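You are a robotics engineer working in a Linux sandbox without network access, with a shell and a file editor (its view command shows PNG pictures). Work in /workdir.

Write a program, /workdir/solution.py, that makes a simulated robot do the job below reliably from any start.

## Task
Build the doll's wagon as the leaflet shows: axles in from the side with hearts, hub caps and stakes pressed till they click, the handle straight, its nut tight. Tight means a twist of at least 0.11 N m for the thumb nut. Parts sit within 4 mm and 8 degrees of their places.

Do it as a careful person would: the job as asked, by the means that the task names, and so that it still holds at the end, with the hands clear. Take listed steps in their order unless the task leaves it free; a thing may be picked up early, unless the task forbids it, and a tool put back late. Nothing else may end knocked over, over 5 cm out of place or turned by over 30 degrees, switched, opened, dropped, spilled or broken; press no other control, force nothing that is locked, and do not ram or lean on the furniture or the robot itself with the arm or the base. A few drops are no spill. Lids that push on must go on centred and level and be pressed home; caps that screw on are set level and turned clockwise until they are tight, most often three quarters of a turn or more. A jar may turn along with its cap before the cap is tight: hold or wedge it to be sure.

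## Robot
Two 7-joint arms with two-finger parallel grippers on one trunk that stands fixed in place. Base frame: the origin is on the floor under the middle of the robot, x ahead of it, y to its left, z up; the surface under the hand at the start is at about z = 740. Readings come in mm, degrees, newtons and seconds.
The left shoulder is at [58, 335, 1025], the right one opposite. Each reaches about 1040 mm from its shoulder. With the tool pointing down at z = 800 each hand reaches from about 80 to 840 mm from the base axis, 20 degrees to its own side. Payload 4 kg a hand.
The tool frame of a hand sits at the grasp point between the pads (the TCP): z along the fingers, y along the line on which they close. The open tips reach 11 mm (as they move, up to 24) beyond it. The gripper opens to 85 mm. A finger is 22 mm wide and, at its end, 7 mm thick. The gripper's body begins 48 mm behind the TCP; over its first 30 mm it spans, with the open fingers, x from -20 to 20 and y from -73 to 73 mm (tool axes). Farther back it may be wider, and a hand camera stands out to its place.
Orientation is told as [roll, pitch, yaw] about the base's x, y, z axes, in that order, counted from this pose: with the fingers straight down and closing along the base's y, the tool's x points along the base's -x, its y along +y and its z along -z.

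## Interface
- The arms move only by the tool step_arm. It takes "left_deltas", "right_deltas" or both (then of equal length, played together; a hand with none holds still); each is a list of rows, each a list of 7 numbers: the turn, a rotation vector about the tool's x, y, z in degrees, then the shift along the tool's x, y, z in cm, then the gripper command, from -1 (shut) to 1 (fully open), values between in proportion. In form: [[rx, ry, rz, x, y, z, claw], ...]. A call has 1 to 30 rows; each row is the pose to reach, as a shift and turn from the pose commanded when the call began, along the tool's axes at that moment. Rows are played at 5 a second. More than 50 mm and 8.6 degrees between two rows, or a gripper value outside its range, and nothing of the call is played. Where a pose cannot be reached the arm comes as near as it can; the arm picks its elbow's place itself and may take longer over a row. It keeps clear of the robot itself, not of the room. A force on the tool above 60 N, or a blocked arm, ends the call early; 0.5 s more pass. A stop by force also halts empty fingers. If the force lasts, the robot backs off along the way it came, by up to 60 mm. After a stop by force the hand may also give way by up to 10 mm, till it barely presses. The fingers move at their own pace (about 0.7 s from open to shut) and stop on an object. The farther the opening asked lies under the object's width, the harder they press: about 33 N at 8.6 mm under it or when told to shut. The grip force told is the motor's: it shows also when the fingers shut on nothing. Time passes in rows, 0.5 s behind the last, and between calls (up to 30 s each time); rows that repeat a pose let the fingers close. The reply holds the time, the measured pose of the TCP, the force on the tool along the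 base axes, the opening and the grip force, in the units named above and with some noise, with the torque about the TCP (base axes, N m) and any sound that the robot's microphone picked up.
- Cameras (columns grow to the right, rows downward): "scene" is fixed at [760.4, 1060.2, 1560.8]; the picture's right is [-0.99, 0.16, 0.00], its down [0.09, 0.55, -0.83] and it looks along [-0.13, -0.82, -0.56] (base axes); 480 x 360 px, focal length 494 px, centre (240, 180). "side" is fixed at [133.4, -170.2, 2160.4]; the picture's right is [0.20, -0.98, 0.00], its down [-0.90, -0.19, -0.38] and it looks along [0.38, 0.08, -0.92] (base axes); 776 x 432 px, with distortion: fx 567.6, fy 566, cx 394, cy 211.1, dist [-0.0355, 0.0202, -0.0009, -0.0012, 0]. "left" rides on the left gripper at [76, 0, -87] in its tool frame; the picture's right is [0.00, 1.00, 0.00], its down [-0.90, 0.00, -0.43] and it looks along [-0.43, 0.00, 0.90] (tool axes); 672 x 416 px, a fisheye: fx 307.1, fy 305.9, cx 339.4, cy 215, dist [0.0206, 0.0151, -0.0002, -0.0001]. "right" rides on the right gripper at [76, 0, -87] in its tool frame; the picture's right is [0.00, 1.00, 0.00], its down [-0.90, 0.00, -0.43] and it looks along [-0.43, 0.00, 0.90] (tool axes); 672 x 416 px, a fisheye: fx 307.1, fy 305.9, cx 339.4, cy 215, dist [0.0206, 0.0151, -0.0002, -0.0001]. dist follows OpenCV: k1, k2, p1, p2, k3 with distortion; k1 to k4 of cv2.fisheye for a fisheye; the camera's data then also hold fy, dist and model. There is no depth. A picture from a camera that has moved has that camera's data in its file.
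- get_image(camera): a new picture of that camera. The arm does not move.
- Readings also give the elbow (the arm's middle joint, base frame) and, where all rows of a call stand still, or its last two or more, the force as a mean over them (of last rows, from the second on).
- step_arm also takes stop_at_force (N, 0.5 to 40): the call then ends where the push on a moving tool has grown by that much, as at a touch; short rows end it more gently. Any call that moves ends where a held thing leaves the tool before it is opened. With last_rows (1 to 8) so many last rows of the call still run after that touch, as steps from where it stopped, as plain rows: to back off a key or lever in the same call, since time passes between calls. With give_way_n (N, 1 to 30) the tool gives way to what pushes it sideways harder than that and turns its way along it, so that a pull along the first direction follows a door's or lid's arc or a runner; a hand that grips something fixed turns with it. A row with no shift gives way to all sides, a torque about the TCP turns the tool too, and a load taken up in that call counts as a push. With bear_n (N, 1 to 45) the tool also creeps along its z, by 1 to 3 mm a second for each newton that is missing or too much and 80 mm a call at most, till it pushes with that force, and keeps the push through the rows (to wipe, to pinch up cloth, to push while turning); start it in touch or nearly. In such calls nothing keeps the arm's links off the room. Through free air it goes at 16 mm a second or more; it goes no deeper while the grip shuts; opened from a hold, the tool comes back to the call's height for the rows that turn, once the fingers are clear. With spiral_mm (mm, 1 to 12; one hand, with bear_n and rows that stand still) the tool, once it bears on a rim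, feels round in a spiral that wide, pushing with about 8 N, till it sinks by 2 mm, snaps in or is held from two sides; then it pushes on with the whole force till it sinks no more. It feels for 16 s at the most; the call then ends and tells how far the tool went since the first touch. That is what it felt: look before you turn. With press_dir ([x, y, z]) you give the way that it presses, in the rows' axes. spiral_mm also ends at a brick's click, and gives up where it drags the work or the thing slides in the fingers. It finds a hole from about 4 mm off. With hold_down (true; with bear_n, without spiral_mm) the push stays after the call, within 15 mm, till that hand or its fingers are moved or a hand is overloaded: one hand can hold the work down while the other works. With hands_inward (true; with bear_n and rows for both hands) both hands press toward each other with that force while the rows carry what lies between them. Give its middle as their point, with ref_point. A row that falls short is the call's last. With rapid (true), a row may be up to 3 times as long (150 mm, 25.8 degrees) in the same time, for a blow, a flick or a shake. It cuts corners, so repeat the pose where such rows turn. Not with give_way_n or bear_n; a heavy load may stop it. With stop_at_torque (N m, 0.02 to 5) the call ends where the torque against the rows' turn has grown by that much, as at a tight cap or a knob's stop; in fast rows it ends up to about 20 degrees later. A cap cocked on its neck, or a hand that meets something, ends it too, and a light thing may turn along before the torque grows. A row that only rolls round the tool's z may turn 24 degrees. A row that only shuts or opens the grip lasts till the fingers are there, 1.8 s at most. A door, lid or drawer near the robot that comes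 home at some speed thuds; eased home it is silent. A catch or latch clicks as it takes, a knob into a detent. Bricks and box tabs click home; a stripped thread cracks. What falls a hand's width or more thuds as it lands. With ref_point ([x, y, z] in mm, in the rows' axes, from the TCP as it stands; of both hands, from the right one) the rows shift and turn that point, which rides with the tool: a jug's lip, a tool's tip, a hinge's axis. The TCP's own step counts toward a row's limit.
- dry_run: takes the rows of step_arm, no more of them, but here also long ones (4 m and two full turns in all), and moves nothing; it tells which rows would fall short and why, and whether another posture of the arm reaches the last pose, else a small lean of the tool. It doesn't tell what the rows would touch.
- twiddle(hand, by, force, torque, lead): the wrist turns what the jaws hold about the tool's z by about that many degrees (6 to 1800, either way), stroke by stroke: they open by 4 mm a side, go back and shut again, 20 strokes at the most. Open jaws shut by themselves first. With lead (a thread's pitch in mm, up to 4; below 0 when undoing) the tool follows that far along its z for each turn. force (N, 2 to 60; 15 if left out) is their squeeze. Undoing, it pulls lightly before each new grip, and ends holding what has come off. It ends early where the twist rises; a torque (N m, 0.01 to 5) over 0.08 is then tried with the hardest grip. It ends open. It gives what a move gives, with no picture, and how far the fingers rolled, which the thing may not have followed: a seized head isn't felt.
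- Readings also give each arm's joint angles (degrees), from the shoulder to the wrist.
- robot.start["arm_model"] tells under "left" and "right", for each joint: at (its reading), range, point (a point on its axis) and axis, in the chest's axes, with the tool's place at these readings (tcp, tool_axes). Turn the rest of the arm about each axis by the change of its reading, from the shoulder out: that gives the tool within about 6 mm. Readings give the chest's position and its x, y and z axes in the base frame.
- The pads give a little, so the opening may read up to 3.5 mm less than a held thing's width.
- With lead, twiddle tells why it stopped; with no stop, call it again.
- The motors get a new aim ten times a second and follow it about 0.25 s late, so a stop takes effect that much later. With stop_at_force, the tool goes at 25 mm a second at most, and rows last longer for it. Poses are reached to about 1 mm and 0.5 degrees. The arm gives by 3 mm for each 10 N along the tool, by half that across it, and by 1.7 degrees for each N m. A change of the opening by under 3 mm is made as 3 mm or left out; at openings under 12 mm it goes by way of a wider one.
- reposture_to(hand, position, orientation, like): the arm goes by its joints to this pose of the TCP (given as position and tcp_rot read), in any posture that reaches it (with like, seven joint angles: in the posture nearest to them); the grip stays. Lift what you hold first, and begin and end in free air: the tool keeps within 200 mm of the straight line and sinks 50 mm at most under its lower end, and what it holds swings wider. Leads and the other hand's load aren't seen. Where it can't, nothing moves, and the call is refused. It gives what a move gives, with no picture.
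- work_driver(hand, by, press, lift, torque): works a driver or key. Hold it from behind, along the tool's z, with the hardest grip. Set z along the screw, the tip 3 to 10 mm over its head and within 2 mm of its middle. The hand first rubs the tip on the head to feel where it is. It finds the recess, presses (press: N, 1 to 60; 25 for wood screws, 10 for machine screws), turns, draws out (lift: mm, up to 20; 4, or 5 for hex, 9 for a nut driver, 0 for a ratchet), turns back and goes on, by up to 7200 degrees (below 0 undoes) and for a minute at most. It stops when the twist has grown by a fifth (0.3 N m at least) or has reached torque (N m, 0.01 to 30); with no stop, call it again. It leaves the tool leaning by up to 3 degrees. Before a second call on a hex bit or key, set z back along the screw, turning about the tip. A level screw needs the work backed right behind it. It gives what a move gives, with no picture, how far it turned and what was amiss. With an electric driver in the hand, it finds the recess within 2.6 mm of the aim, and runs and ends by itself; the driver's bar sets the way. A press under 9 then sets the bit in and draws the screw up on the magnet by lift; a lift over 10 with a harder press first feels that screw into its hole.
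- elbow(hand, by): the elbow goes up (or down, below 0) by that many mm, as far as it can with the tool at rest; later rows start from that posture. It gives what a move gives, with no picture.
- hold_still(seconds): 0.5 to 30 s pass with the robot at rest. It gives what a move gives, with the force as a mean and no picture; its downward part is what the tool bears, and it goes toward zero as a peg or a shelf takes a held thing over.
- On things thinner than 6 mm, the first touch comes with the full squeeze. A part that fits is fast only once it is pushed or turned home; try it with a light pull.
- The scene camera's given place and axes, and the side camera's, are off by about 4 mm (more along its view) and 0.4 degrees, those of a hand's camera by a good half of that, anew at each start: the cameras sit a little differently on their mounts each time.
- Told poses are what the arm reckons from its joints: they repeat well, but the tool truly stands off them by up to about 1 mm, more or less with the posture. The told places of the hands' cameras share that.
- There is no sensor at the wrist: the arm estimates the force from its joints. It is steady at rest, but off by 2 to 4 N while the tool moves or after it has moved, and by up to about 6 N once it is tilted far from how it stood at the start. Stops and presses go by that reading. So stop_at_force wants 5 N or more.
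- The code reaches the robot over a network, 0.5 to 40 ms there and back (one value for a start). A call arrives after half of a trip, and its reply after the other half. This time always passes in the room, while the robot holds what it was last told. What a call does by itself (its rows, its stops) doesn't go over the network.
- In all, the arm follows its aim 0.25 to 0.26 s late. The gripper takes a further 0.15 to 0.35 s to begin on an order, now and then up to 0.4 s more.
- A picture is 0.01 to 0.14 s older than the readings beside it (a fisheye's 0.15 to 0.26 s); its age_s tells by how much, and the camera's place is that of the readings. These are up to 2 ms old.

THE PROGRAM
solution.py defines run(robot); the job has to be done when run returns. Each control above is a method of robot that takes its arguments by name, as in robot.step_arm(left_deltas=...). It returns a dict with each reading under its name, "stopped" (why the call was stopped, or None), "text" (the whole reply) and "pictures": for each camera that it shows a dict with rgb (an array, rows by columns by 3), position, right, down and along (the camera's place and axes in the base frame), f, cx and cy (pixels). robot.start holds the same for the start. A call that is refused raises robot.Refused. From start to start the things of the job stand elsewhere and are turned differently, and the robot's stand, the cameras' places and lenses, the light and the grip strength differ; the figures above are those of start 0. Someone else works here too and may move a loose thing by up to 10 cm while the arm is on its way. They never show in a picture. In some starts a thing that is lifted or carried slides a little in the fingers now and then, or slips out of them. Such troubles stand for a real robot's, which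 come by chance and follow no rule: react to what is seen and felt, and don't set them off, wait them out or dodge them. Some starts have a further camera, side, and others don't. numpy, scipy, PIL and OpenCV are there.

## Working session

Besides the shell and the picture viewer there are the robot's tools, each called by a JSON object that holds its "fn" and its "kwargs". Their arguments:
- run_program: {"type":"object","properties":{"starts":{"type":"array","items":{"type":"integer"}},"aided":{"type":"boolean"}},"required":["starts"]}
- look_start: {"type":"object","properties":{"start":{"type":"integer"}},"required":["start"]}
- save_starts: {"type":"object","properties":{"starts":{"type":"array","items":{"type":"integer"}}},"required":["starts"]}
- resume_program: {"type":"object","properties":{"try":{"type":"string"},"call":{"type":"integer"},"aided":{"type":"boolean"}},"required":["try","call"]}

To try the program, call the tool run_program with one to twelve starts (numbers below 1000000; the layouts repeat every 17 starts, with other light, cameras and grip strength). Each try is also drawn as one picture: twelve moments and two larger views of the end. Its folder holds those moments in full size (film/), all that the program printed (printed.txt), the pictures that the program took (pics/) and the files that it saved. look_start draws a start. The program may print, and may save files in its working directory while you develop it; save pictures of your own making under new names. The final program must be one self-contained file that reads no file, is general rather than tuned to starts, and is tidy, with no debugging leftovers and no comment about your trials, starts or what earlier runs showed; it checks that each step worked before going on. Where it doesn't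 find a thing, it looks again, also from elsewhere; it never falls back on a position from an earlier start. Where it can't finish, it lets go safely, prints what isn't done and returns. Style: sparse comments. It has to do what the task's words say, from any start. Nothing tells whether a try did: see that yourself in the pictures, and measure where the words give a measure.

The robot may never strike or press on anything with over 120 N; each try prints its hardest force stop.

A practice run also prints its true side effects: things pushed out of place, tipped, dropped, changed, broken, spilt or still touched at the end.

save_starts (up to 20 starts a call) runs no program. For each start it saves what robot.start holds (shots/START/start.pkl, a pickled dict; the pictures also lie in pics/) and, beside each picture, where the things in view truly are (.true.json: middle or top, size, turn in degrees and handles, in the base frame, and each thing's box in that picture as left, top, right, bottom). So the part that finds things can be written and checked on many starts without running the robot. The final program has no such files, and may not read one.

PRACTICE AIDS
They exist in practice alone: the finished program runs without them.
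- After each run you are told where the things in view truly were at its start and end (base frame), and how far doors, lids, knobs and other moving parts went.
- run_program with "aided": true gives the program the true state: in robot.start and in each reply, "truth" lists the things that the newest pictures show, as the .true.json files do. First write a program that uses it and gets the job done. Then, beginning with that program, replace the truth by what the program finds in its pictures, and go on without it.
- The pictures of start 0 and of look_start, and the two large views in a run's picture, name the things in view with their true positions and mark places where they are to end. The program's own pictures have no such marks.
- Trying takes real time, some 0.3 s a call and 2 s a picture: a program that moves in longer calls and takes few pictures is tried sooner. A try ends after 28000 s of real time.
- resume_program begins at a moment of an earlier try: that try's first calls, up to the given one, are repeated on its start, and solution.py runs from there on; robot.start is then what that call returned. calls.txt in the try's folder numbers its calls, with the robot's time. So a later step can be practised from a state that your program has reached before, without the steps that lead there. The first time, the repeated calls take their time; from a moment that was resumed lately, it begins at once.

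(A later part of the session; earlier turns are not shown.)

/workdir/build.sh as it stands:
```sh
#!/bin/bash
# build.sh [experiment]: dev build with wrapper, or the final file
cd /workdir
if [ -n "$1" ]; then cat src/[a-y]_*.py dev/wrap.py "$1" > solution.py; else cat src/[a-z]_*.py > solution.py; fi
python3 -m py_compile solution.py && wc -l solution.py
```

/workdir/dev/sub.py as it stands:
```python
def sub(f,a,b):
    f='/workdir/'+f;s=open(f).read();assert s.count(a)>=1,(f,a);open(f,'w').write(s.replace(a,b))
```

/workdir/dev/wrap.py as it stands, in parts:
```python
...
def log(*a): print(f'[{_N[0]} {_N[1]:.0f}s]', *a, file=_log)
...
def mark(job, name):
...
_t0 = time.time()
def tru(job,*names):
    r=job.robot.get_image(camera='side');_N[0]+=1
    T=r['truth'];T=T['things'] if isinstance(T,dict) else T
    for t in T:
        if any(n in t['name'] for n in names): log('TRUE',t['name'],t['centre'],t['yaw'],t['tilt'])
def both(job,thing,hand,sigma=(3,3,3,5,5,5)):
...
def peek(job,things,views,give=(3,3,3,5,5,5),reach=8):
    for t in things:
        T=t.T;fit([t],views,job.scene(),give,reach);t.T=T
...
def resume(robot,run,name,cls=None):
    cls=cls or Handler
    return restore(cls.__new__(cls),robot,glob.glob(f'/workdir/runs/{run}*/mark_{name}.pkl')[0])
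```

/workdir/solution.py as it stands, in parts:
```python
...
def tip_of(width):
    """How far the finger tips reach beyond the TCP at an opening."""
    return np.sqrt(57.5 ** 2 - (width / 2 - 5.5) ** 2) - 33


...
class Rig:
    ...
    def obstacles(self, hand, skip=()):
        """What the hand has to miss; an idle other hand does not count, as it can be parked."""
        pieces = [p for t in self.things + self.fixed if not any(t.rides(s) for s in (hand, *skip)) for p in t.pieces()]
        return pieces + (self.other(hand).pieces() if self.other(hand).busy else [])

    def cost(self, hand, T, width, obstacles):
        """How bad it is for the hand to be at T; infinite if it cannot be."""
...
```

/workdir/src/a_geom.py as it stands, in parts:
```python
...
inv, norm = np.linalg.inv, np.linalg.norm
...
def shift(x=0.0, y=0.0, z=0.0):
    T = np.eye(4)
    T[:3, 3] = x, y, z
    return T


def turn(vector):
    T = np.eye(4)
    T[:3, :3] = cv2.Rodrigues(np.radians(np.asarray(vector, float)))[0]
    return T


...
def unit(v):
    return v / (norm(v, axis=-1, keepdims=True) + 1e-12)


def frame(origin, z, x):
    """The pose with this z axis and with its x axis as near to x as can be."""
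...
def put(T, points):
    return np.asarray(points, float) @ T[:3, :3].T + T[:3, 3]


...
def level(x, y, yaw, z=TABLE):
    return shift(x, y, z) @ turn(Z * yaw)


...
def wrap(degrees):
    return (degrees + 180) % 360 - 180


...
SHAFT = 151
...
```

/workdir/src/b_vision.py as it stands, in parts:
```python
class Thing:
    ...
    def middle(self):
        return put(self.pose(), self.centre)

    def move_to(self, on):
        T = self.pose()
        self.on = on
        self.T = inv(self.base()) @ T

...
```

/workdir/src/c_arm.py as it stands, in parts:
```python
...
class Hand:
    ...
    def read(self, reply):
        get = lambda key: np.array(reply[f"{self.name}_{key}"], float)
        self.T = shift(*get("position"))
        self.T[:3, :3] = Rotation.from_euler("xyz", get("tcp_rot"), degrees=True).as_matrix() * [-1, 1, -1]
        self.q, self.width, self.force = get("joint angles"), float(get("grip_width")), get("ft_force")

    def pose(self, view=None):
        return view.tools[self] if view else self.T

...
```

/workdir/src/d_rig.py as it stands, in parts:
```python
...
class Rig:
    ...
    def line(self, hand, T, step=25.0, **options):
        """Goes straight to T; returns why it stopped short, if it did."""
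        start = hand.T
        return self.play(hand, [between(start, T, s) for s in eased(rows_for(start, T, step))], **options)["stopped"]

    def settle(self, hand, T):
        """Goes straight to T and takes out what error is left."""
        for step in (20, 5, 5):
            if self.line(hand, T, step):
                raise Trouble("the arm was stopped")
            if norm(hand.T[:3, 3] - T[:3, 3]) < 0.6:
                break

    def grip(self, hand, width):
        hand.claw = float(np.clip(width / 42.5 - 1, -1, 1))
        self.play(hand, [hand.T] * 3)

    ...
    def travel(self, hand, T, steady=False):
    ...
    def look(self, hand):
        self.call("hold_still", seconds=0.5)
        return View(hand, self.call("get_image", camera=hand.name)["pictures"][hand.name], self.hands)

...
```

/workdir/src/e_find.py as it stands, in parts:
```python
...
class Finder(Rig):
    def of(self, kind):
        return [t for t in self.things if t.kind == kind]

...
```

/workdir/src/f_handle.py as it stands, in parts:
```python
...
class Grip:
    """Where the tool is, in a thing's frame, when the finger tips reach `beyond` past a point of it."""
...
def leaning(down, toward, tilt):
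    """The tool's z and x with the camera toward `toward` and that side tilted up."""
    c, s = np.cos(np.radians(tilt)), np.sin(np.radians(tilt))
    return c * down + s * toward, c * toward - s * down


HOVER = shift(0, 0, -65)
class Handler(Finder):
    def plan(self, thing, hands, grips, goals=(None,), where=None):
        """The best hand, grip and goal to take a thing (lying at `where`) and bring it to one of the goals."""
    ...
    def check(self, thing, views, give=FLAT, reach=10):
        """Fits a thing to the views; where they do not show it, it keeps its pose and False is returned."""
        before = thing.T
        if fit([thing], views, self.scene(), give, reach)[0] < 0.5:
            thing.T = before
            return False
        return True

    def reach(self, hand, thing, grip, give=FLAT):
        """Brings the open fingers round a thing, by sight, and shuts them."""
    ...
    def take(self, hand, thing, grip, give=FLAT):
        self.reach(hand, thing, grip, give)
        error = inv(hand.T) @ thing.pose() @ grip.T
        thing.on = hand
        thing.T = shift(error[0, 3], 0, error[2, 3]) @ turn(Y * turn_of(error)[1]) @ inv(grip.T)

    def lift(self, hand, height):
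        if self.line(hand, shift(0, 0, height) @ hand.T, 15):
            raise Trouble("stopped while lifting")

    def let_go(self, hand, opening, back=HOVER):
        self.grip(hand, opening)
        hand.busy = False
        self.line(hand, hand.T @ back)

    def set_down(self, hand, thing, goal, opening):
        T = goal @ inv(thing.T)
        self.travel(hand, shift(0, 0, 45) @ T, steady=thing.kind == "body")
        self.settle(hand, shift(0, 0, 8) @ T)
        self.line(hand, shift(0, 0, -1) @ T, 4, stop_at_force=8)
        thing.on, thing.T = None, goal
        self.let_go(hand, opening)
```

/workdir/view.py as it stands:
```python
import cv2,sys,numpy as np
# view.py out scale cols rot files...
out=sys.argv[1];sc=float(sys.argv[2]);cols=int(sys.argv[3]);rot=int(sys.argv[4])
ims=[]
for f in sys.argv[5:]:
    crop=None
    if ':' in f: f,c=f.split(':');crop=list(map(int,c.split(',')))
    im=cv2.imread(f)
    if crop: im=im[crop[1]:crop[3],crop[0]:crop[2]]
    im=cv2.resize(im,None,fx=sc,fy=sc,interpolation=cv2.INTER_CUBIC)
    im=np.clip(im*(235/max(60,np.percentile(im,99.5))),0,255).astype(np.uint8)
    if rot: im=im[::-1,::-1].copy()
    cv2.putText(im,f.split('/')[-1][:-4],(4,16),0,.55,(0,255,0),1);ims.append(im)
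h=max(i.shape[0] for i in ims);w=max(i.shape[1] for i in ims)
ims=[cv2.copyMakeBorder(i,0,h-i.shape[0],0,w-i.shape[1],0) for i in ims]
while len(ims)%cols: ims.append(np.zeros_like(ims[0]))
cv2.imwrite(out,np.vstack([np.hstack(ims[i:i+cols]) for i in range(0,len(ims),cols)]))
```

{"fn": "resume_program", "kwargs": {"try": "009_start0", "call": 159, "aided": true}}

```text
start 0: the program ran to its end; ended at 305 s after 32 calls; force stops 0; side effects: wg axle is still touched; picture: runs/012_start0/film.png
truly, at the start (base frame, mm): doll wagon body middle [614.0, -65.0, 768.0], turned 93.0 degrees; wagon axle middle [657.0, 260.0, 761.0], turned -174.0 degrees; wagon wheel middle [468.0, 244.0, 774.0], turned -74.0 degrees; wagon wheel middle [491.0, 168.0, 774.0], turned -74.0 degrees; wagon axle middle [701.0, 264.0, 761.0], turned -174.0 degrees; wagon wheel middle [522.0, 260.0, 774.0], turned -74.0 degrees; wagon wheel middle [544.0, 183.0, 774.0], turned -74.0 degrees; long side rail middle [481.0, -10.0, 745.0], turned 82.0 degrees; short end rail middle [764.0, -351.0, 745.0], turned 170.0 degrees; long side rail middle [535.0, -422.0, 745.0], turned 41.0 degrees; short end rail middle [796.0, -465.0, 745.0], turned 66.0 degrees; wagon handle middle [627.0, -285.0, 744.0], turned -21.0 degrees; hub cap middle [792.0, 281.0, 746.0], turned -40.0 degrees; hub cap middle [789.0, 204.0, 746.0], turned 96.0 degrees; corner stake middle [659.0, 120.0, 748.0], turned -23.0 degrees; corner stake middle [495.0, -133.0, 748.0], turned -82.0 degrees
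truly, at the end (base frame, mm): doll wagon body middle [536.0, -149.0, 768.0], turned 0.0 degrees; wagon axle middle [425.0, 147.0, 860.0], turned -59.0 degrees; wagon wheel middle [468.0, 244.0, 774.0], turned -74.0 degrees; wagon wheel middle [459.0, 157.0, 861.0], turned -74.0 degrees; wagon axle middle [701.0, 264.0, 761.0], turned -174.0 degrees; wagon wheel middle [522.0, 260.0, 774.0], turned -74.0 degrees; wagon wheel middle [544.0, 183.0, 774.0], turned -74.0 degrees; long side rail middle [300.0, -20.0, 745.0], turned 90.0 degrees; short end rail middle [764.0, -351.0, 745.0], turned 170.0 degrees; long side rail middle [535.0, -422.0, 745.0], turned 41.0 degrees; short end rail middle [796.0, -465.0, 745.0], turned 66.0 degrees; wagon handle middle [627.0, -285.0, 744.0], turned -21.0 degrees; hub cap middle [792.0, 281.0, 746.0], turned -40.0 degrees; hub cap middle [789.0, 204.0, 746.0], turned 96.0 degrees; corner stake middle [659.0, 120.0, 748.0], turned -23.0 degrees; corner stake middle [350.0, 67.0, 748.0], turned 179.0 degrees
```

```bash
cd /workdir && ./lg 012 | grep -v '774.0\]' | grep -v '701.0'; ls runs/012*/pics | tr '\n' ' '
```

```text
[161 277s] fit#41 wheel on - q=0.86 moved [-0.8 -0.5 -0. ] [ 0.2 -0.5 0.1] at [490.3 167. 774. ]
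[162 278s] step_ l 4 [411.4 143.9 791.4] w 5.6 F [-0.3 0.8 -0.2] 
[163 280s] step_ l 4 [411.2 142.6 791.8] w 5.6 F [-0.6 1.5 0. ] 
[164 281s] step_ l 4 [411.2 143.7 791.7] w 5.6 F [-1.1 1.5 0. ] 
[165 285s] step_ l 15 [432.7 150.1 791.4] w 5.6 F [-1.5 1.1 1. ] {'stop_at_force': 7} 
[165 285s] thread None
[167 287s] step_ l 9 [433.4 149.9 817.3] w 5.6 F [0.4 0.9 0.1] 
[169 288s] fit#42 wheel on axle q=0.96 moved [ 0.9 0.1 -2.1] [ 0.3 0.1 -0. ] at [492.6 167.5 804.4]
[170 288s] TRUE wagon wheel [493.0, 167.0, 805.0] -75.0 85
[171 290s] step_ l 8 [433.1 150.2 876.6] w 5.6 F [ 0.2 1.4 -0.8] 
[172 292s] step_ l 6 [432.7 150.1 876.2] w 5.6 F [ 0.5 1. -0.1] 
[175 293s] TRUE wagon wheel [494.0, 168.0, 881.0] -76.0 70
[176 294s] step_ l 5 [432.7 150.2 876.3] w 5.6 F [ 0.4 0.9 -0.8] 
[179 295s] TRUE wagon wheel [478.0, 163.0, 884.0] -76.0 60
[180 297s] step_ l 5 [433.4 149.9 877.1] w 5.6 F [ 0.3 0.9 -0.6] 
[183 298s] TRUE wagon wheel [462.0, 158.0, 879.0] -77.0 49
[184 300s] step_ l 5 [434.6 149.5 877.6] w 5.6 F [-0.3 1.3 -0.9] 
[187 301s] TRUE wagon wheel [463.0, 158.0, 884.0] -78.0 41
[188 303s] step_ l 10 [434.2 149.3 877.2] w 5.6 F [-0.4 1.2 1.5] 
[190 304s] fit#43 wheel on axle q=0.75 moved [ 1.5 -0.1 -5.8] [ 0. 0.6 -0. ] at [458.4 156.7 860.5]
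[191 304s] TRUE wagon axle [425.0, 147.0, 860.0] -59.0 86
[191 304s] TRUE wagon wheel [459.0, 157.0, 861.0] -74.0 86
[191 304s] MARK threaded real 20
193_left.json 193_left.png 195_left.json 195_left.png 200_side.json 200_side.png 203_left.json 203_left.png 204_side.json 204_side.png 209_left.json 209_left.png 210_side.json 210_side.png 213_left.json 213_left.png 214_side.json 214_side.png 217_left.json 217_left.png 218_side.json 218_side.png 221_left.json 221_left.png 222_side.json 222_side.png 225_left.json 225_left.png 226_side.json 226_side.png 
```

```bash
cd /workdir && cat >> dev/wrap.py <<'EOF'
def aligned(thing,point,axis,down=-Z):
    A=frame(thing.T[:3,3],thing.T[:3,2],Z);return frame(point,axis,down)@inv(A)
EOF
cat > dev/x3.py <<'EOF'
def thread(job,axle,wheel):
        L,R=job.hands
        B=inv(axle.pose())[:3,:3];G=[Grip((0,0,-65),*leaning(B@-Z,Z,15),6,7)]
        job.take(L,axle,G[0]);job.lift(L,60)
        def target(gap):
            n=wheel.pose()[:3,2];n=unit(n*[1,1,0])*np.sign(n[0]);return aligned(axle,wheel.middle()-n*(7+gap)+.5*Z,n)
        job.travel(L,shift(0,0,40)@target(25));job.settle(L,target(25));job.check(wheel,[job.look(L)],(5,5,0.1,1,1,5))
        job.settle(L,target(6));log('thread',job.line(L,target(-17),2,stop_at_force=7))
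        wheel.on=axle;wheel.T=shift(0,0,-7)
        job.line(L,shift(0,0,25)@L.T@turn(Y*5),5);job.lift(L,60);job.line(L,L.T@turn(Y*38));job.line(L,L.T@turn(Y*-35))
        wheel.T=shift(0,0,-45);job.check(wheel,[job.look(L)],(1,1,8,3,3,0),20)
def insert(job,axle,wheel,x):
        L,R=job.hands;body=job.body
        g=Grip((x,28,-56),*leaning(Z,Y,-30),22,18,20)
        def target(gap):
            P=body.pose();return aligned(axle,put(P,(x,-55-gap,-44)),P[:3,1])
        L.busy=True;job.grip(R,55);job.travel(R,body.pose()@g.T@HOVER);R.busy=True
        job.travel(L,shift(0,0,40)@target(25),steady=True)
        vr,vl=job.look(R),job.look(L);peek(job,[body],[vr],(3,3,3,1,1,3));peek(job,[body],[vl],(3,3,3,1,1,3));peek(job,[wheel],[vr]);peek(job,[axle],[vr,vl]);tru(job,'axle')
        job.reach(R,body,g)
        job.settle(L,target(20));v=job.look(L);job.check(body,[v]);peek(job,[axle],[v],(3,1,3,1,5,1))
        job.settle(L,target(4));log('insert',job.line(L,target(-36),2.5,stop_at_force=7));tru(job,'wheel','axle','body')
        axle.move_to(body);axle.T=frame((x,-55+36,-44),Y,Z);wheel.on=body;wheel.T=frame((x,-63,-44),Y,Z)
        job.grip(L,36)
        g=Grip((0,0,-SHAFT-4),*leaning(X,Z,15),18,7,aside=-11)
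        job.settle(L,axle.pose()@g.T);v=job.look(L);peek(job,[axle],[v]);job.grip(L,0)
        axle.T=frame((x,-55-14+SHAFT,-44),Y,Z);T=axle.pose()@g.T;n=body.pose()[:3,1]
        log('push',job.line(L,shift(*n*-6)@T,5,stop_at_force=8));log('home',job.line(L,shift(*n*3)@T,1.5,stop_at_force=6),(L.T[:3,3]-T[:3,3])@n)
        job.let_go(L,40);job.let_go(R,50);v=job.look(L);peek(job,[body,wheel,axle],[v]);tru(job,'wheel','axle','body')
@guarded
def run(robot):
        job=resume(robot,'012','threaded');L,R=job.hands;body=job.body
        axle=job.of('axle')[0];wheel=[w for w in job.of('wheel') if w.on][0]
        insert(job,axle,wheel,-62);mark(job,'one')
        axle=job.of('axle')[1];wheel=min(job.of('wheel'),key=lambda t:norm(t.middle()[:2]-(468,244)))
        thread(job,axle,wheel);insert(job,axle,wheel,62);mark(job,'two')
EOF
python3 - <<'EOF'
exec(open('/workdir/dev/sub.py').read())
sub('dev/wrap.py',"if any(n in t['name'] for n in names): log(","if any(n in t['name'] for n in names) and _seen.get((t['name'],tuple(t['centre'])))!=(t['yaw'],t['tilt']): _seen[t['name'],tuple(t['centre'])]=t['yaw'],t['tilt'];log(")
sub('dev/wrap.py',"def tru(","_seen={}\ndef tru(")
EOF
./build.sh dev/x3.py; tail -2 runs/012*/calls.txt
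```

```text
1087 solution.py
190 304.4 s get_image
191 304.6 s get_image
```

{"fn": "resume_program", "kwargs": {"try": "012_start0", "call": 191, "aided": true}}

```text
start 0: the program ran to its end; ended at 480 s after 111 calls; force stops 0; side effects: none; picture: runs/013_start0/film.png
truly, at the start (base frame, mm): doll wagon body middle [614.0, -65.0, 768.0], turned 93.0 degrees; wagon axle middle [657.0, 260.0, 761.0], turned -174.0 degrees; wagon wheel middle [468.0, 244.0, 774.0], turned -74.0 degrees; wagon wheel middle [491.0, 168.0, 774.0], turned -74.0 degrees; wagon axle middle [701.0, 264.0, 761.0], turned -174.0 degrees; wagon wheel middle [522.0, 260.0, 774.0], turned -74.0 degrees; wagon wheel middle [544.0, 183.0, 774.0], turned -74.0 degrees; long side rail middle [481.0, -10.0, 745.0], turned 82.0 degrees; short end rail middle [764.0, -351.0, 745.0], turned 170.0 degrees; long side rail middle [535.0, -422.0, 745.0], turned 41.0 degrees; short end rail middle [796.0, -465.0, 745.0], turned 66.0 degrees; wagon handle middle [627.0, -285.0, 744.0], turned -21.0 degrees; hub cap middle [792.0, 281.0, 746.0], turned -40.0 degrees; hub cap middle [789.0, 204.0, 746.0], turned 96.0 degrees; corner stake middle [659.0, 120.0, 748.0], turned -23.0 degrees; corner stake middle [495.0, -133.0, 748.0], turned -82.0 degrees
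truly, at the end (base frame, mm): doll wagon body middle [538.0, -160.0, 768.0], turned 0.0 degrees; wagon axle middle [440.0, -63.0, 781.0], turned -170.0 degrees; wagon wheel middle [564.0, -98.0, 782.0], turned 180.0 degrees; wagon wheel middle [440.0, -96.0, 782.0], turned 179.0 degrees; wagon axle middle [563.0, -64.0, 781.0], turned -170.0 degrees; wagon wheel middle [522.0, 260.0, 774.0], turned -74.0 degrees; wagon wheel middle [544.0, 183.0, 774.0], turned -74.0 degrees; long side rail middle [300.0, -20.0, 745.0], turned 90.0 degrees; short end rail middle [764.0, -351.0, 745.0], turned 170.0 degrees; long side rail middle [535.0, -422.0, 745.0], turned 41.0 degrees; short end rail middle [796.0, -465.0, 745.0], turned 66.0 degrees; wagon handle middle [627.0, -285.0, 744.0], turned -21.0 degrees; hub cap middle [792.0, 281.0, 746.0], turned -40.0 degrees; hub cap middle [789.0, 204.0, 746.0], turned 96.0 degrees; corner stake middle [659.0, 120.0, 748.0], turned -23.0 degrees; corner stake middle [350.0, 67.0, 748.0], turned 179.0 degrees
```

```bash
cd /workdir && ./lg 013 | grep -v '774.0\]' | grep -E 'fit|TRUE|force|MARK|Error|Trouble|insert|push|home'
```

```text
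[201 327s] fit#44 body on - q=0.82 moved [-0. -0.4 -0.1] [-0.4 -0.1 -0.1] at [ 536.2 -149.7 767.8]
[201 327s] fit#45 body on - q=0.90 moved [-0.3 1. 0.4] [ 0.1 -0.1 0.1] at [ 535.9 -148.3 768.3]
[201 327s] fit#46 wheel on axle q=0.97 moved [-0.1 0.7 -0.8] [ 0.9 -1. -0.4] at [438.3 -22.5 822.3]
[201 327s] fit#47 axle on left q=0.81 moved [-0.2 0.2 1.2] [-0.2 1. 0.1] at [437.7 12.3 822.6]
[202 327s] TRUE wagon axle [438.0, 12.0, 824.0] -180.0 90
[202 327s] TRUE wagon axle [701.0, 264.0, 761.0] -174.0 90
[206 331s] fit#48 body on - q=0.84 moved [-0.1 0.2 0. ] [-0. -0. -0.1] at [ 536.1 -149.2 767.9]
[209 337s] step_ r 7 [ 438.7 -180.1 802. ] w 42.3 F [-0.9 -1.4 0.6] {'stop_at_force': 12} 
[215 344s] fit#49 body on - q=0.83 moved [0.2 0.4 0. ] [0. 0. 0.3] at [ 536.2 -148.8 767.9]
[215 344s] fit#50 axle on left q=0.82 moved [-0. 0.2 0.7] [-0. 0.5 0.1] at [438. 6.5 783. ]
[217 349s] step_ l 19 [437.4 -59.6 800.4] w 5.6 F [-0.4 1.6 0.5] {'stop_at_force': 7} 
[217 349s] insert None
[218 349s] TRUE doll wagon body [536.0, -149.0, 768.0] 0.0 180
[218 349s] TRUE wagon axle [437.0, -48.0, 784.0] -179.0 90
[218 349s] TRUE wagon wheel [437.0, -84.0, 783.0] -180.0 90
[224 357s] fit#51 axle on body q=0.91 moved [-0.8 0.1 1.9] [-2.4 -0.1 0. ] at [437. -48.8 782.1]
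[226 360s] step_ l 22 [437.9 33.7 799.2] w 17.2 F [-0.4 -0.7 1.8] {'stop_at_force': 8}  stopped in row 4 (left hand): FORCE
[226 360s] push stopped in row 4 (left hand): FORCE
[227 362s] step_ l 23 [438. 31. 798.7] w 17.2 F [0.4 0.8 2.1] {'stop_at_force': 6}  stopped in row 7 (left hand): FORCE
[227 362s] home stopped in row 7 (left hand): FORCE
[233 369s] fit#52 body on - q=0.90 moved [-0.1 -3.7 0.8] [ 0.2 -1.3 0.4] at [ 536.2 -152.4 768.7]
[233 369s] fit#53 wheel on body q=1.00 moved [0.1 5.5 4. ] [-0.9 1.4 0.1] at [438.1 -91.7 780. ]
[233 369s] fit#54 axle on body q=0.00 moved [0. 0. 0.] [0. 0. 0.] at [ 438.2 -149.7 784. ]
[234 369s] TRUE doll wagon body [537.0, -153.0, 768.0] 0.0 180
[234 369s] TRUE wagon axle [438.0, -57.0, 781.0] -170.0 87
[234 369s] TRUE wagon wheel [438.0, -91.0, 782.0] -180.0 90
[234 369s] MARK one real 53
[238 375s] fit#55 axle on - q=0.90 moved [-0.1 0.1 -0. ] [-0. -0. -0.1] at [700.8 264.6 761. ]
[241 381s] step_ l 7 [702.3 252.3 777.2] w 20.4 F [-0.1 2.4 1.5] {'stop_at_force': 12} 
[252 403s] fit#56 wheel on - q=0.82 moved [-0.5 -0.1 -0. ] [ 0.3 -1.1 -0.7] at [467.7 243.8 774. ]
[255 410s] step_ l 15 [410.8 226.6 791.5] w 5.6 F [-0.7 1.3 -0.4] {'stop_at_force': 7} 
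[261 419s] fit#57 wheel on axle q=0.04 moved [ -0.1 0. -10.1] [ 0.1 -0.4 -0.1] at [421.7 229.5 858.1]
[271 438s] fit#58 body on - q=0.82 moved [ 0.6 -5.6 1.1] [-0.1 0.2 -0.3] at [ 536.9 -154.4 769. ]
[271 438s] fit#59 body on - q=0.87 moved [ 0.8 -4.5 -0.7] [ 0.3 -0.1 -0.1] at [ 537. -153.2 767.2]
[271 438s] fit#60 wheel on axle q=0.84 moved [ 7.4 0.7 15.4] [ 0.9 -9.8 -3. ] at [563. -39.1 816.8]
[271 438s] fit#61 axle on left q=0.57 moved [-0.2 0.2 1.4] [-0.1 -0.9 0.1] at [561.8 12.6 822.7]
[272 438s] TRUE wagon axle [562.0, 13.0, 824.0] -180.0 90
[276 443s] fit#62 body on - q=0.80 moved [ 0.8 -4.7 -0. ] [-0. -0. -0.3] at [ 537.1 -153.5 767.9]
[279 448s] step_ r 7 [ 562.7 -184.5 801.3] w 42.3 F [-1.4 -0.7 0.2] {'stop_at_force': 12} 
[285 455s] fit#63 body on - q=0.86 moved [-0.4 0.3 -0. ] [0. 0. 0.3] at [ 536.6 -153.2 767.9]
[285 455s] fit#64 axle on left q=0.58 moved [-0.4 0.2 1.6] [-0. 1.1 0.1] at [562.7 2.7 781.9]
[287 461s] step_ l 20 [562.1 -64.8 801.6] w 5.6 F [ 0.3 1.2 -0.6] {'stop_at_force': 7} 
[287 461s] insert None
[288 461s] TRUE wagon axle [438.0, -57.0, 781.0] -170.0 88
[288 461s] TRUE wagon wheel [562.0, -91.0, 783.0] -180.0 90
[288 461s] TRUE wagon wheel [438.0, -91.0, 782.0] 180.0 89
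[288 461s] TRUE wagon axle [562.0, -53.0, 784.0] -180.0 90
[292 466s] fit#65 axle on body q=0.96 moved [-0.2 0.2 3.1] [-3.8 -0.4 0.3] at [562. -52.8 780.9]
[294 469s] step_ l 23 [563.1 29. 798.2] w 17.2 F [-0.7 -0.6 1.6] {'stop_at_force': 8}  stopped in row 5 (left hand): FORCE
[294 469s] push stopped in row 5 (left hand): FORCE
[295 472s] step_ l 23 [562.5 25.3 797.9] w 17.2 F [0. 0.9 1.6] {'stop_at_force': 6}  stopped in row 8 (left hand): FORCE
[295 472s] home stopped in row 8 (left hand): FORCE
[301 479s] fit#66 body on - q=0.85 moved [ 1.5 -4.6 1.9] [-2.7 1.1 -1.1] at [ 538.1 -157.8 769.8]
[301 479s] fit#67 wheel on body q=0.99 moved [1.3 7.6 3.1] [-1. -1.2 0.6] at [563.7 -97.6 780.9]
[301 479s] fit#68 axle on body q=0.00 moved [0. 0. 0.] [0. 0. 0.] at [ 562.6 -153.5 784. ]
[302 479s] TRUE doll wagon body [538.0, -160.0, 768.0] 0.0 180
[302 479s] TRUE wagon axle [440.0, -63.0, 781.0] -170.0 87
[302 479s] TRUE wagon wheel [564.0, -98.0, 782.0] 180.0 90
[302 479s] TRUE wagon wheel [440.0, -96.0, 782.0] 179.0 88
[302 479s] TRUE wagon axle [563.0, -64.0, 781.0] -170.0 88
[302 479s] MARK two real 115
```

```bash
cd /workdir && cat > dev/x3.py <<'EOF'
def snd(job): return {k:v for k,v in job.reply.items() if 'sound' in k or 'heard' in k}
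def thread(job,axle,wheel):
        L,R=job.hands
        B=inv(axle.pose())[:3,:3];G=[Grip((0,0,-90),*leaning(B@-Z,Z,25),6,9)]
        job.take(L,axle,G[0]);job.lift(L,60)
        def target(gap):
            n=wheel.pose()[:3,2];n=unit(n*[1,1,0])*np.sign(n[0]);return aligned(axle,wheel.middle()-n*(7+gap)+.5*Z,n)
        job.travel(L,shift(0,0,45)@target(15));v=job.look(L);job.check(wheel,[v],(5,5,0.1,1,1,5));peek(job,[axle],[v],(3,1,3,1,5,1))
        job.settle(L,target(6));log('thread',job.line(L,target(-17),2,stop_at_force=7))
        wheel.on=axle;wheel.T=shift(0,0,-7)
        job.line(L,shift(0,0,25)@L.T@turn(Y*5),5);job.lift(L,90);job.line(L,L.T@turn(Y*33));job.line(L,L.T@turn(Y*-30))
        wheel.T=shift(0,0,-69);job.check(wheel,[job.look(L)],(1,1,8,3,3,0),20)
def insert(job,axle,wheel,x):
        L,R=job.hands;body=job.body
        g=Grip((x,28,-56),*leaning(Z,Y,-30),22,18,20)
        def target(gap):
            P=body.pose();return aligned(axle,put(P,(x,-55-gap,-44)),P[:3,1])
        L.busy=True;job.grip(R,55);job.travel(R,body.pose()@g.T@HOVER);R.busy=True
        job.travel(L,shift(0,0,40)@target(15),steady=True)
        vr,vl=job.look(R),job.look(L);peek(job,[wheel],[vr]);peek(job,[axle],[vr,vl]);tru(job,'axle')
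        job.reach(R,body,g)
        v=job.look(L);job.check(body,[v])
        job.settle(L,target(4));log('insert',job.line(L,target(-12),2,stop_at_force=7),job.line(L,target(-60),5,stop_at_force=7));tru(job,'wheel','axle','body')
        axle.move_to(body);axle.T=frame((x,-55+60,-44),Y,Z);wheel.on=body;wheel.T=frame((x,-63,-44),Y,Z)
        job.grip(L,36)
        g=Grip((0,0,-SHAFT-4),*leaning(X,Z,15),18,7,aside=-11)
        job.settle(L,axle.pose()@g.T);v=job.look(L);peek(job,[axle],[v]);tru(job,'axle')
        job.line(L,shift(0,0,-2.5)@L.T);job.grip(L,0)
        axle.T=frame((x,-55-14+SHAFT,-44),Y,Z);T=axle.pose()@g.T;n=body.pose()[:3,1]
        job.line(L,shift(*n*-74)@T,5,stop_at_force=8)
        log('push',job.line(L,shift(*n*-6)@T,4,stop_at_force=8));log('home',job.line(L,shift(*n*3)@T,1.5,stop_at_force=6),(L.T[:3,3]-T[:3,3])@n)
        job.let_go(L,40);job.let_go(R,50);v=job.look(L);job.check(body,[v]);peek(job,[wheel,axle],[v]);tru(job,'wheel','axle','body')
def carry(job,goal,hands=None):
        body=job.body;G=[Grip((-62,0,-56),Z,s*Y,22,30,20) for s in(1,-1)]
        h,g,goal=job.plan(body,hands or job.hands,G,[goal])
        job.take(h,body,g);job.lift(h,60);job.set_down(h,body,goal,50);job.check(body,[job.look(h)]);tru(job,'body','axle','wheel')
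@guarded
def run(robot):
        job=resume(robot,'009','A');L,R=job.hands;body=job.body
        for i,(near,x) in enumerate((((491,168),-62),((468,244),62))):
            axle=job.of('axle')[i];wheel=min(job.of('wheel'),key=lambda t:norm(t.middle()[:2]-near))
            thread(job,axle,wheel);insert(job,axle,wheel,x);mark(job,f'ax{i}')
        carry(job,level(500,-150,180)@turn(X*180),[R]);mark(job,'B')
EOF
./build.sh dev/x3.py
```

```text
1094 solution.py
```

{"fn": "resume_program", "kwargs": {"try": "009_start0", "call": 140, "aided": true}}

```text
start 0: the program ran to its end; ended at 520 s after 170 calls; force stops 0; side effects: none; picture: runs/014_start0/film.png
truly, at the start (base frame, mm): doll wagon body middle [614.0, -65.0, 768.0], turned 93.0 degrees; wagon axle middle [657.0, 260.0, 761.0], turned -174.0 degrees; wagon wheel middle [468.0, 244.0, 774.0], turned -74.0 degrees; wagon wheel middle [491.0, 168.0, 774.0], turned -74.0 degrees; wagon axle middle [701.0, 264.0, 761.0], turned -174.0 degrees; wagon wheel middle [522.0, 260.0, 774.0], turned -74.0 degrees; wagon wheel middle [544.0, 183.0, 774.0], turned -74.0 degrees; long side rail middle [481.0, -10.0, 745.0], turned 82.0 degrees; short end rail middle [764.0, -351.0, 745.0], turned 170.0 degrees; long side rail middle [535.0, -422.0, 745.0], turned 41.0 degrees; short end rail middle [796.0, -465.0, 745.0], turned 66.0 degrees; wagon handle middle [627.0, -285.0, 744.0], turned -21.0 degrees; hub cap middle [792.0, 281.0, 746.0], turned -40.0 degrees; hub cap middle [789.0, 204.0, 746.0], turned 96.0 degrees; corner stake middle [659.0, 120.0, 748.0], turned -23.0 degrees; corner stake middle [495.0, -133.0, 748.0], turned -82.0 degrees
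truly, at the end (base frame, mm): doll wagon body middle [464.0, -151.0, 768.0], turned -180.0 degrees; wagon axle middle [562.0, -151.0, 784.0], turned 3.0 degrees; wagon wheel middle [439.0, -214.0, 782.0], turned 0.0 degrees; wagon wheel middle [563.0, -213.0, 782.0], turned 0.0 degrees; wagon axle middle [438.0, -151.0, 783.0], turned 1.0 degrees; wagon wheel middle [522.0, 260.0, 774.0], turned -74.0 degrees; wagon wheel middle [544.0, 183.0, 774.0], turned -74.0 degrees; long side rail middle [300.0, -20.0, 745.0], turned 90.0 degrees; short end rail middle [764.0, -351.0, 745.0], turned 170.0 degrees; long side rail middle [535.0, -422.0, 745.0], turned 41.0 degrees; short end rail middle [796.0, -465.0, 745.0], turned 66.0 degrees; wagon handle middle [627.0, -285.0, 744.0], turned -21.0 degrees; hub cap middle [792.0, 281.0, 746.0], turned -40.0 degrees; hub cap middle [789.0, 204.0, 746.0], turned 96.0 degrees; corner stake middle [659.0, 120.0, 748.0], turned -23.0 degrees; corner stake middle [350.0, 67.0, 748.0], turned 179.0 degrees
```

```bash
cd /workdir && ./lg 014 | grep -v '774.0\]' | grep -E 'fit|TRUE|FORCE|MARK|Error|Trouble|insert|push|home'
```

```text
[147 253s] fit#38 axle on - q=0.98 moved [-0.2 1.1 -0. ] [-0. 0. -0.] at [656.9 260.7 761. ]
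[161 278s] fit#39 wheel on - q=0.91 moved [-0.8 -0.2 -0. ] [ 0.2 -0.8 -0.3] at [490.1 167.2 774. ]
[161 278s] fit#40 axle on left q=0.93 moved [0.3 0.2 0.3] [-0. -0.3 0. ] at [392.1 138. 819.4]
[169 294s] fit#41 wheel on axle q=0.91 moved [ 1.4 -0.2 -0.3] [ 0. -0.6 -0. ] at [435.1 150.9 891.5]
[179 310s] fit#42 wheel on axle q=1.00 moved [ 0.3 0.5 -1.2] [-0.3 -0.5 1.3] at [438.6 -8.2 822.9]
[179 310s] fit#43 axle on left q=0.79 moved [0.7 0.2 1.7] [-0. 0.5 0. ] at [438. 1.3 823.4]
[180 310s] TRUE wagon axle [438.0, 2.0, 824.0] 179.0 90
[180 310s] TRUE wagon axle [701.0, 264.0, 761.0] -174.0 90
[184 314s] fit#44 body on - q=0.82 moved [ 0.1 -0.9 -0. ] [-0. 0. -0.] at [ 536.3 -150.2 767.9]
[190 322s] fit#45 body on - q=0.94 moved [-0.3 0.6 -0. ] [0. 0. 0.3] at [ 536. -149.6 767.9]
[193 329s] insert None None
[194 329s] TRUE doll wagon body [536.0, -150.0, 768.0] 0.0 180
[194 329s] TRUE wagon axle [438.0, -75.0, 783.0] -180.0 90
[194 329s] TRUE wagon wheel [438.0, -86.0, 782.0] -180.0 90
[200 336s] fit#46 axle on body q=0.88 moved [0. 0.1 1.3] [-2.7 -0.2 -0.1] at [437.6 -73.7 782.7]
[201 336s] TRUE wagon axle [438.0, -75.0, 783.0] -174.0 88
[205 345s] push None
[206 348s] home None 0.7060861762428662
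[212 355s] fit#47 body on - q=0.97 moved [-0.1 -0.4 -0. ] [-0. 0. -0.1] at [ 535.9 -150. 767.9]
[212 355s] fit#48 wheel on body q=0.93 moved [-0.1 0.3 2.9] [ 0.8 -0.5 0.4] at [437.5 -87.7 781.1]
[212 355s] fit#49 axle on body q=0.00 moved [0. 0. 0.] [0. 0. 0.] at [ 437.9 -150.9 784. ]
[213 355s] TRUE wagon axle [438.0, -151.0, 783.0] -179.0 90
[213 355s] TRUE wagon wheel [438.0, -89.0, 782.0] -180.0 90
[213 355s] MARK ax0 real 85
[217 362s] fit#50 axle on - q=0.82 moved [-0.2 0.7 -0. ] [-0. -0. 0.1] at [700.8 265.2 761. ]
[230 387s] fit#51 wheel on - q=0.86 moved [-0.8 0.2 -0. ] [ 0.2 -0.8 -0.8] at [467.4 244. 774. ]
[230 387s] fit#52 axle on left q=0.89 moved [-0.5 0.3 0.3] [-0.1 1.3 0.2] at [369.3 213.1 818.8]
[240 404s] fit#53 wheel on axle q=0.00 moved [0. 0. 0.] [0. 0. 0.] at [407.2 225.6 884.5]
[250 429s] fit#54 wheel on axle q=0.09 moved [-0.9 0.6 -0.3] [-0.3 0.5 -0.2] at [562. -10. 824.7]
[250 429s] fit#55 axle on left q=0.53 moved [-0.4 0.2 0.5] [-0.3 0.1 0.3] at [561.3 2.3 823.3]
[251 429s] TRUE wagon axle [561.0, 1.0, 824.0] 179.0 90
[255 433s] fit#56 body on - q=0.72 moved [ 0.2 -0.9 0. ] [-0. -0. -0.1] at [ 536.1 -150.9 767.9]
[263 443s] fit#57 body on - q=0.64 moved [ 0.1 1.3 -0. ] [-0. 0. -0.2] at [ 536.2 -149.6 767.9]
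[267 452s] insert None None
[268 452s] TRUE doll wagon body [536.0, -151.0, 768.0] 0.0 180
[268 452s] TRUE wagon axle [438.0, -151.0, 784.0] -178.0 90
[268 452s] TRUE wagon wheel [562.0, -89.0, 782.0] 180.0 90
[268 452s] TRUE wagon wheel [438.0, -88.0, 782.0] 180.0 90
[268 452s] TRUE wagon axle [562.0, -75.0, 783.0] -180.0 90
[274 460s] fit#58 axle on body q=0.94 moved [-0.1 0.1 2.1] [-3.1 -0.3 0.6] at [562.2 -73.2 781.9]
[275 460s] TRUE wagon axle [438.0, -151.0, 784.0] -178.0 89
[275 460s] TRUE wagon axle [563.0, -75.0, 783.0] -175.0 88
[279 469s] push None
[280 471s] home None 0.20572496276205507
[286 479s] fit#59 body on - q=0.91 moved [ 0.3 -0.5 -0. ] [-0. -0. 0.] at [ 536.5 -150.1 767.9]
[286 479s] fit#60 wheel on body q=0.98 moved [-0.3 0.7 2.8] [ 1. -0.5 0.1] at [562.2 -87.9 781.2]
[286 479s] fit#61 axle on body q=0.00 moved [0. 0. 0.] [0. 0. 0.] at [ 562.5 -150.6 784. ]
[287 479s] TRUE doll wagon body [537.0, -151.0, 768.0] 0.0 180
[287 479s] TRUE wagon axle [438.0, -150.0, 784.0] -178.0 89
[287 479s] TRUE wagon wheel [438.0, -88.0, 782.0] 180.0 89
[287 479s] TRUE wagon axle [562.0, -151.0, 783.0] -180.0 90
[287 479s] MARK ax1 real 157
[292 488s] fit#62 body on - q=0.83 moved [-0.1 -0.6 -0. ] [ 0. -0. -0.1] at [ 536.4 -150.7 767.9]
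[309 520s] fit#63 body on - q=0.84 moved [ 0.2 -1.5 -0. ] [-0. -0. 0.3] at [ 464.2 -151.5 767.9]
[310 520s] TRUE doll wagon body [464.0, -151.0, 768.0] -180.0 180
[310 520s] TRUE wagon axle [562.0, -151.0, 784.0] 3.0 89
[310 520s] TRUE wagon wheel [439.0, -214.0, 782.0] 0.0 90
[310 520s] TRUE wagon wheel [563.0, -213.0, 782.0] 0.0 89
[310 520s] TRUE wagon axle [438.0, -151.0, 783.0] 1.0 90
[310 520s] MARK B real 180
```

```bash
cd /workdir && ./lg 014 '^\[2(3[0-9]|40) '; python3 view.py v/a.png 0.5 3 0 runs/014*/fits/0{41,42,51,53,54,60}_0.jpg
```

```text
[230 387s] fit#51 wheel on - q=0.86 moved [-0.8 0.2 -0. ] [ 0.2 -0.8 -0.8] at [467.4 244. 774. ]
[230 387s] fit#52 axle on left q=0.89 moved [-0.5 0.3 0.3] [-0.1 1.3 0.2] at [369.3 213.1 818.8]
[231 389s] step_ l 6 [362.6 213. 789.2] w 5.6 F [0.4 0.9 0.3] 
[232 390s] step_ l 4 [362.3 213.4 787.8] w 5.6 F [ 0.4 1.5 -0.4] 
[233 391s] step_ l 4 [362. 213.6 788.5] w 5.6 F [-0.1 1.5 -0.6] 
[234 395s] step_ l 15 [384.6 219.6 788.3] w 5.6 F [-0.2 1.1 0.8] {'stop_at_force': 7} 
[234 395s] thread None
[235 397s] step_ l 9 [384.6 219.6 814.2] w 5.6 F [-0.1 0.8 -0.2] 
[236 400s] step_ l 10 [384.7 219.9 903.8] w 5.6 F [ 0. 0.9 -1.5] 
[237 401s] step_ l 8 [384.4 219.5 904. ] w 5.6 F [ 0.4 0.5 -0.8] {'left hand out of reach, approached as far as the arm can': 'row 4 (row 4: joint 4 at its end (1 is at t
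[238 403s] step_ l 8 [384.6 218.9 904.1] w 5.6 F [ 0.3 0.1 -0.3] 
[240 404s] fit#53 wheel on axle q=0.00 moved [0. 0. 0.] [0. 0. 0.] at [407.2 225.6 884.5]
```

View /workdir/v/a.png

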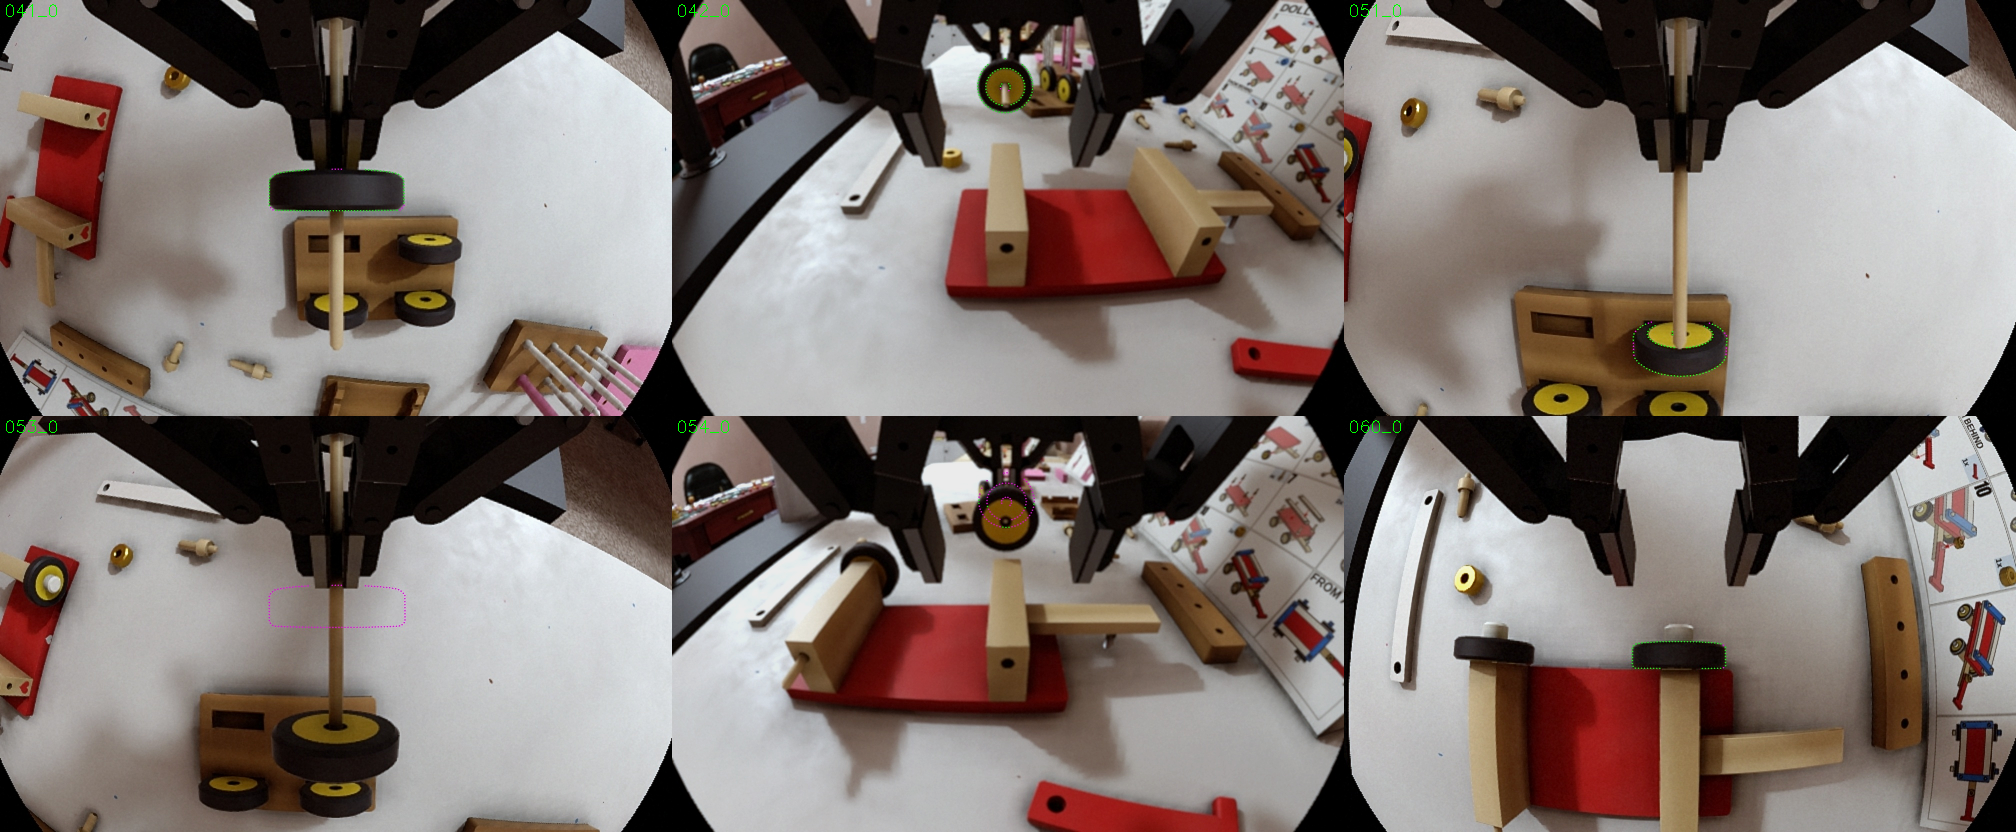

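```bash
cd /workdir && python3 - <<'EOF'
s=open('dev/x3.py').read()
open('dev/xlib.py','w').write(s[:s.index('@guarded')])
open('build.sh','w').write('''#!/bin/bash
cd /workdir
if [ -n "$1" ]; then cat src/[a-y]_*.py dev/wrap.py "$@" > solution.py; else cat src/[a-z]_*.py > solution.py; fi
python3 -m py_compile solution.py && wc -l solution.py
''')
EOF
cat > dev/x4.py <<'EOF'
def back(job,x):
        L,R=job.hands;body=job.body;job.grip(R,0)
        def at(gap): return body.pose()@frame((x,-55-14-12-11-gap,-44),Z,-Y)@shift(0,0,8-tip_of(0))
        job.travel(R,shift(0,0,50)@at(8));job.check(body,[job.look(R)]);job.settle(R,at(8));job.line(R,at(0.5),3,stop_at_force=6);R.busy=True
def farwheel(job,wheel,axle,x):
        L,R=job.hands;body=job.body
        B=inv(wheel.pose())[:3,:3];G=[Grip(s*Z*-6,*leaning(B@-Z,s*Z,0),56,9,22) for s in (1,-1)]
        def goal(g,gap):
            P=body.pose();s=np.sign(g.T[2,0]);return P@frame((x,62+gap,-44),-Y*s,Z)@inv(frame((0,0,0),Z,B@-Z))
        c=[(sum(job.cost(L,P@g.T,78,job.obstacles(L,[wheel,axle])) for P in (wheel.pose(),goal(g,0))),i) for i,g in enumerate(G)];log(c);g=G[min(c)[1]]
        job.take(L,wheel,g,(5,5,.1,1,1,5));job.lift(L,60);L.busy=True;back(job,x)
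        T=lambda gap:goal(g,gap)@inv(wheel.T)
        job.travel(L,shift(0,0,20)@T(50));v=job.look(L);job.check(body,[v]);peek(job,[wheel,axle],[v])
        job.settle(L,T(31));log('wheel on',job.line(L,T(1),2.5,stop_at_force=6));tru(job,'wheel','axle','body')
        wheel.on=body;wheel.T=frame((x,62,-46+4),-Y,Z)
        job.grip(L,74);job.line(L,shift(0,0,60)@L.T);peek(job,[wheel,axle],[job.look(L)]);tru(job,'wheel','axle','body');L.busy=False
def docap(job,cap,x):
        L,R=job.hands;body=job.body
        best=np.inf,None
        for a in range(0,360,20):
            u=turn(Z*a)[:3,0];z,c=leaning(Z,u,45);g=Grip((0,0,-1.5),z,c,17.6,0,16,aside=-11)
            G=body.pose()@frame((x,72,-44),-Y,Z)@inv(frame((0,0,0),Z,u))
            k=job.cost(L,cap.pose()@g.T,34,job.obstacles(L))+job.cost(L,cap.pose()@g.T@HOVER,34,job.obstacles(L))
            if k<best[0]: best=k,g,u,G
        k,g,u,G=best;log(k,job.cost(L,G@g.T,34,job.obstacles(L,[body])))
        job.take(L,cap,g);job.lift(L,60);peek(job,[cap],[job.look(L)]);L.busy=True
        R.busy=False;job.line(R,shift(0,-10,60)@R.T);back(job,x)
        T=lambda gap:aligned(cap,put(body.pose(),(x,82+gap,-44)),-body.pose()[:3,1])
        job.travel(L,shift(0,0,25)@T(30));v=job.look(L);job.check(body,[v]);peek(job,[cap]+[t for t in job.things if t.on is body and abs(t.T[0,3]-x)<5 and t.T[1,3]>0],[v])
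        job.settle(L,T(4));job.look(L);mark(job,f'cap{x}')
        for d in (-2,-4,-6,-8,-10,-12,-14,-16,-18):
            job.line(L,T(d),2,stop_at_force=25);log('cap',d,(L.T[:3,3]-T(0)[:3,3]),L.force,R.force,R.T[:3,3],snd(job));tru(job,'cap','axle','body')
            if L.force[1]>25: break
        job.let_go(L,34);cap.on=body;cap.T=frame((x,71,-44),-Y,Z);peek(job,[cap],[job.look(L)]);tru(job,'cap','axle','body','wheel')
@guarded
def run(robot):
        job=resume(robot,'014','B');L,R=job.hands;body=job.body
        W=[w for w in job.of('wheel') if not w.on]
        for w,a,x in zip(W,job.of('axle'),(-62,62)):
            farwheel(job,w,a,x)
            if x<0: R.busy=False;job.line(R,shift(0,-10,60)@R.T)
        mark(job,'wheels')
        for c,x in zip(job.of('cap'),(-62,62)): docap(job,c,x)
        mark(job,'caps')
EOF
./build.sh dev/xlib.py dev/x4.py
```

```text
1131 solution.py
```

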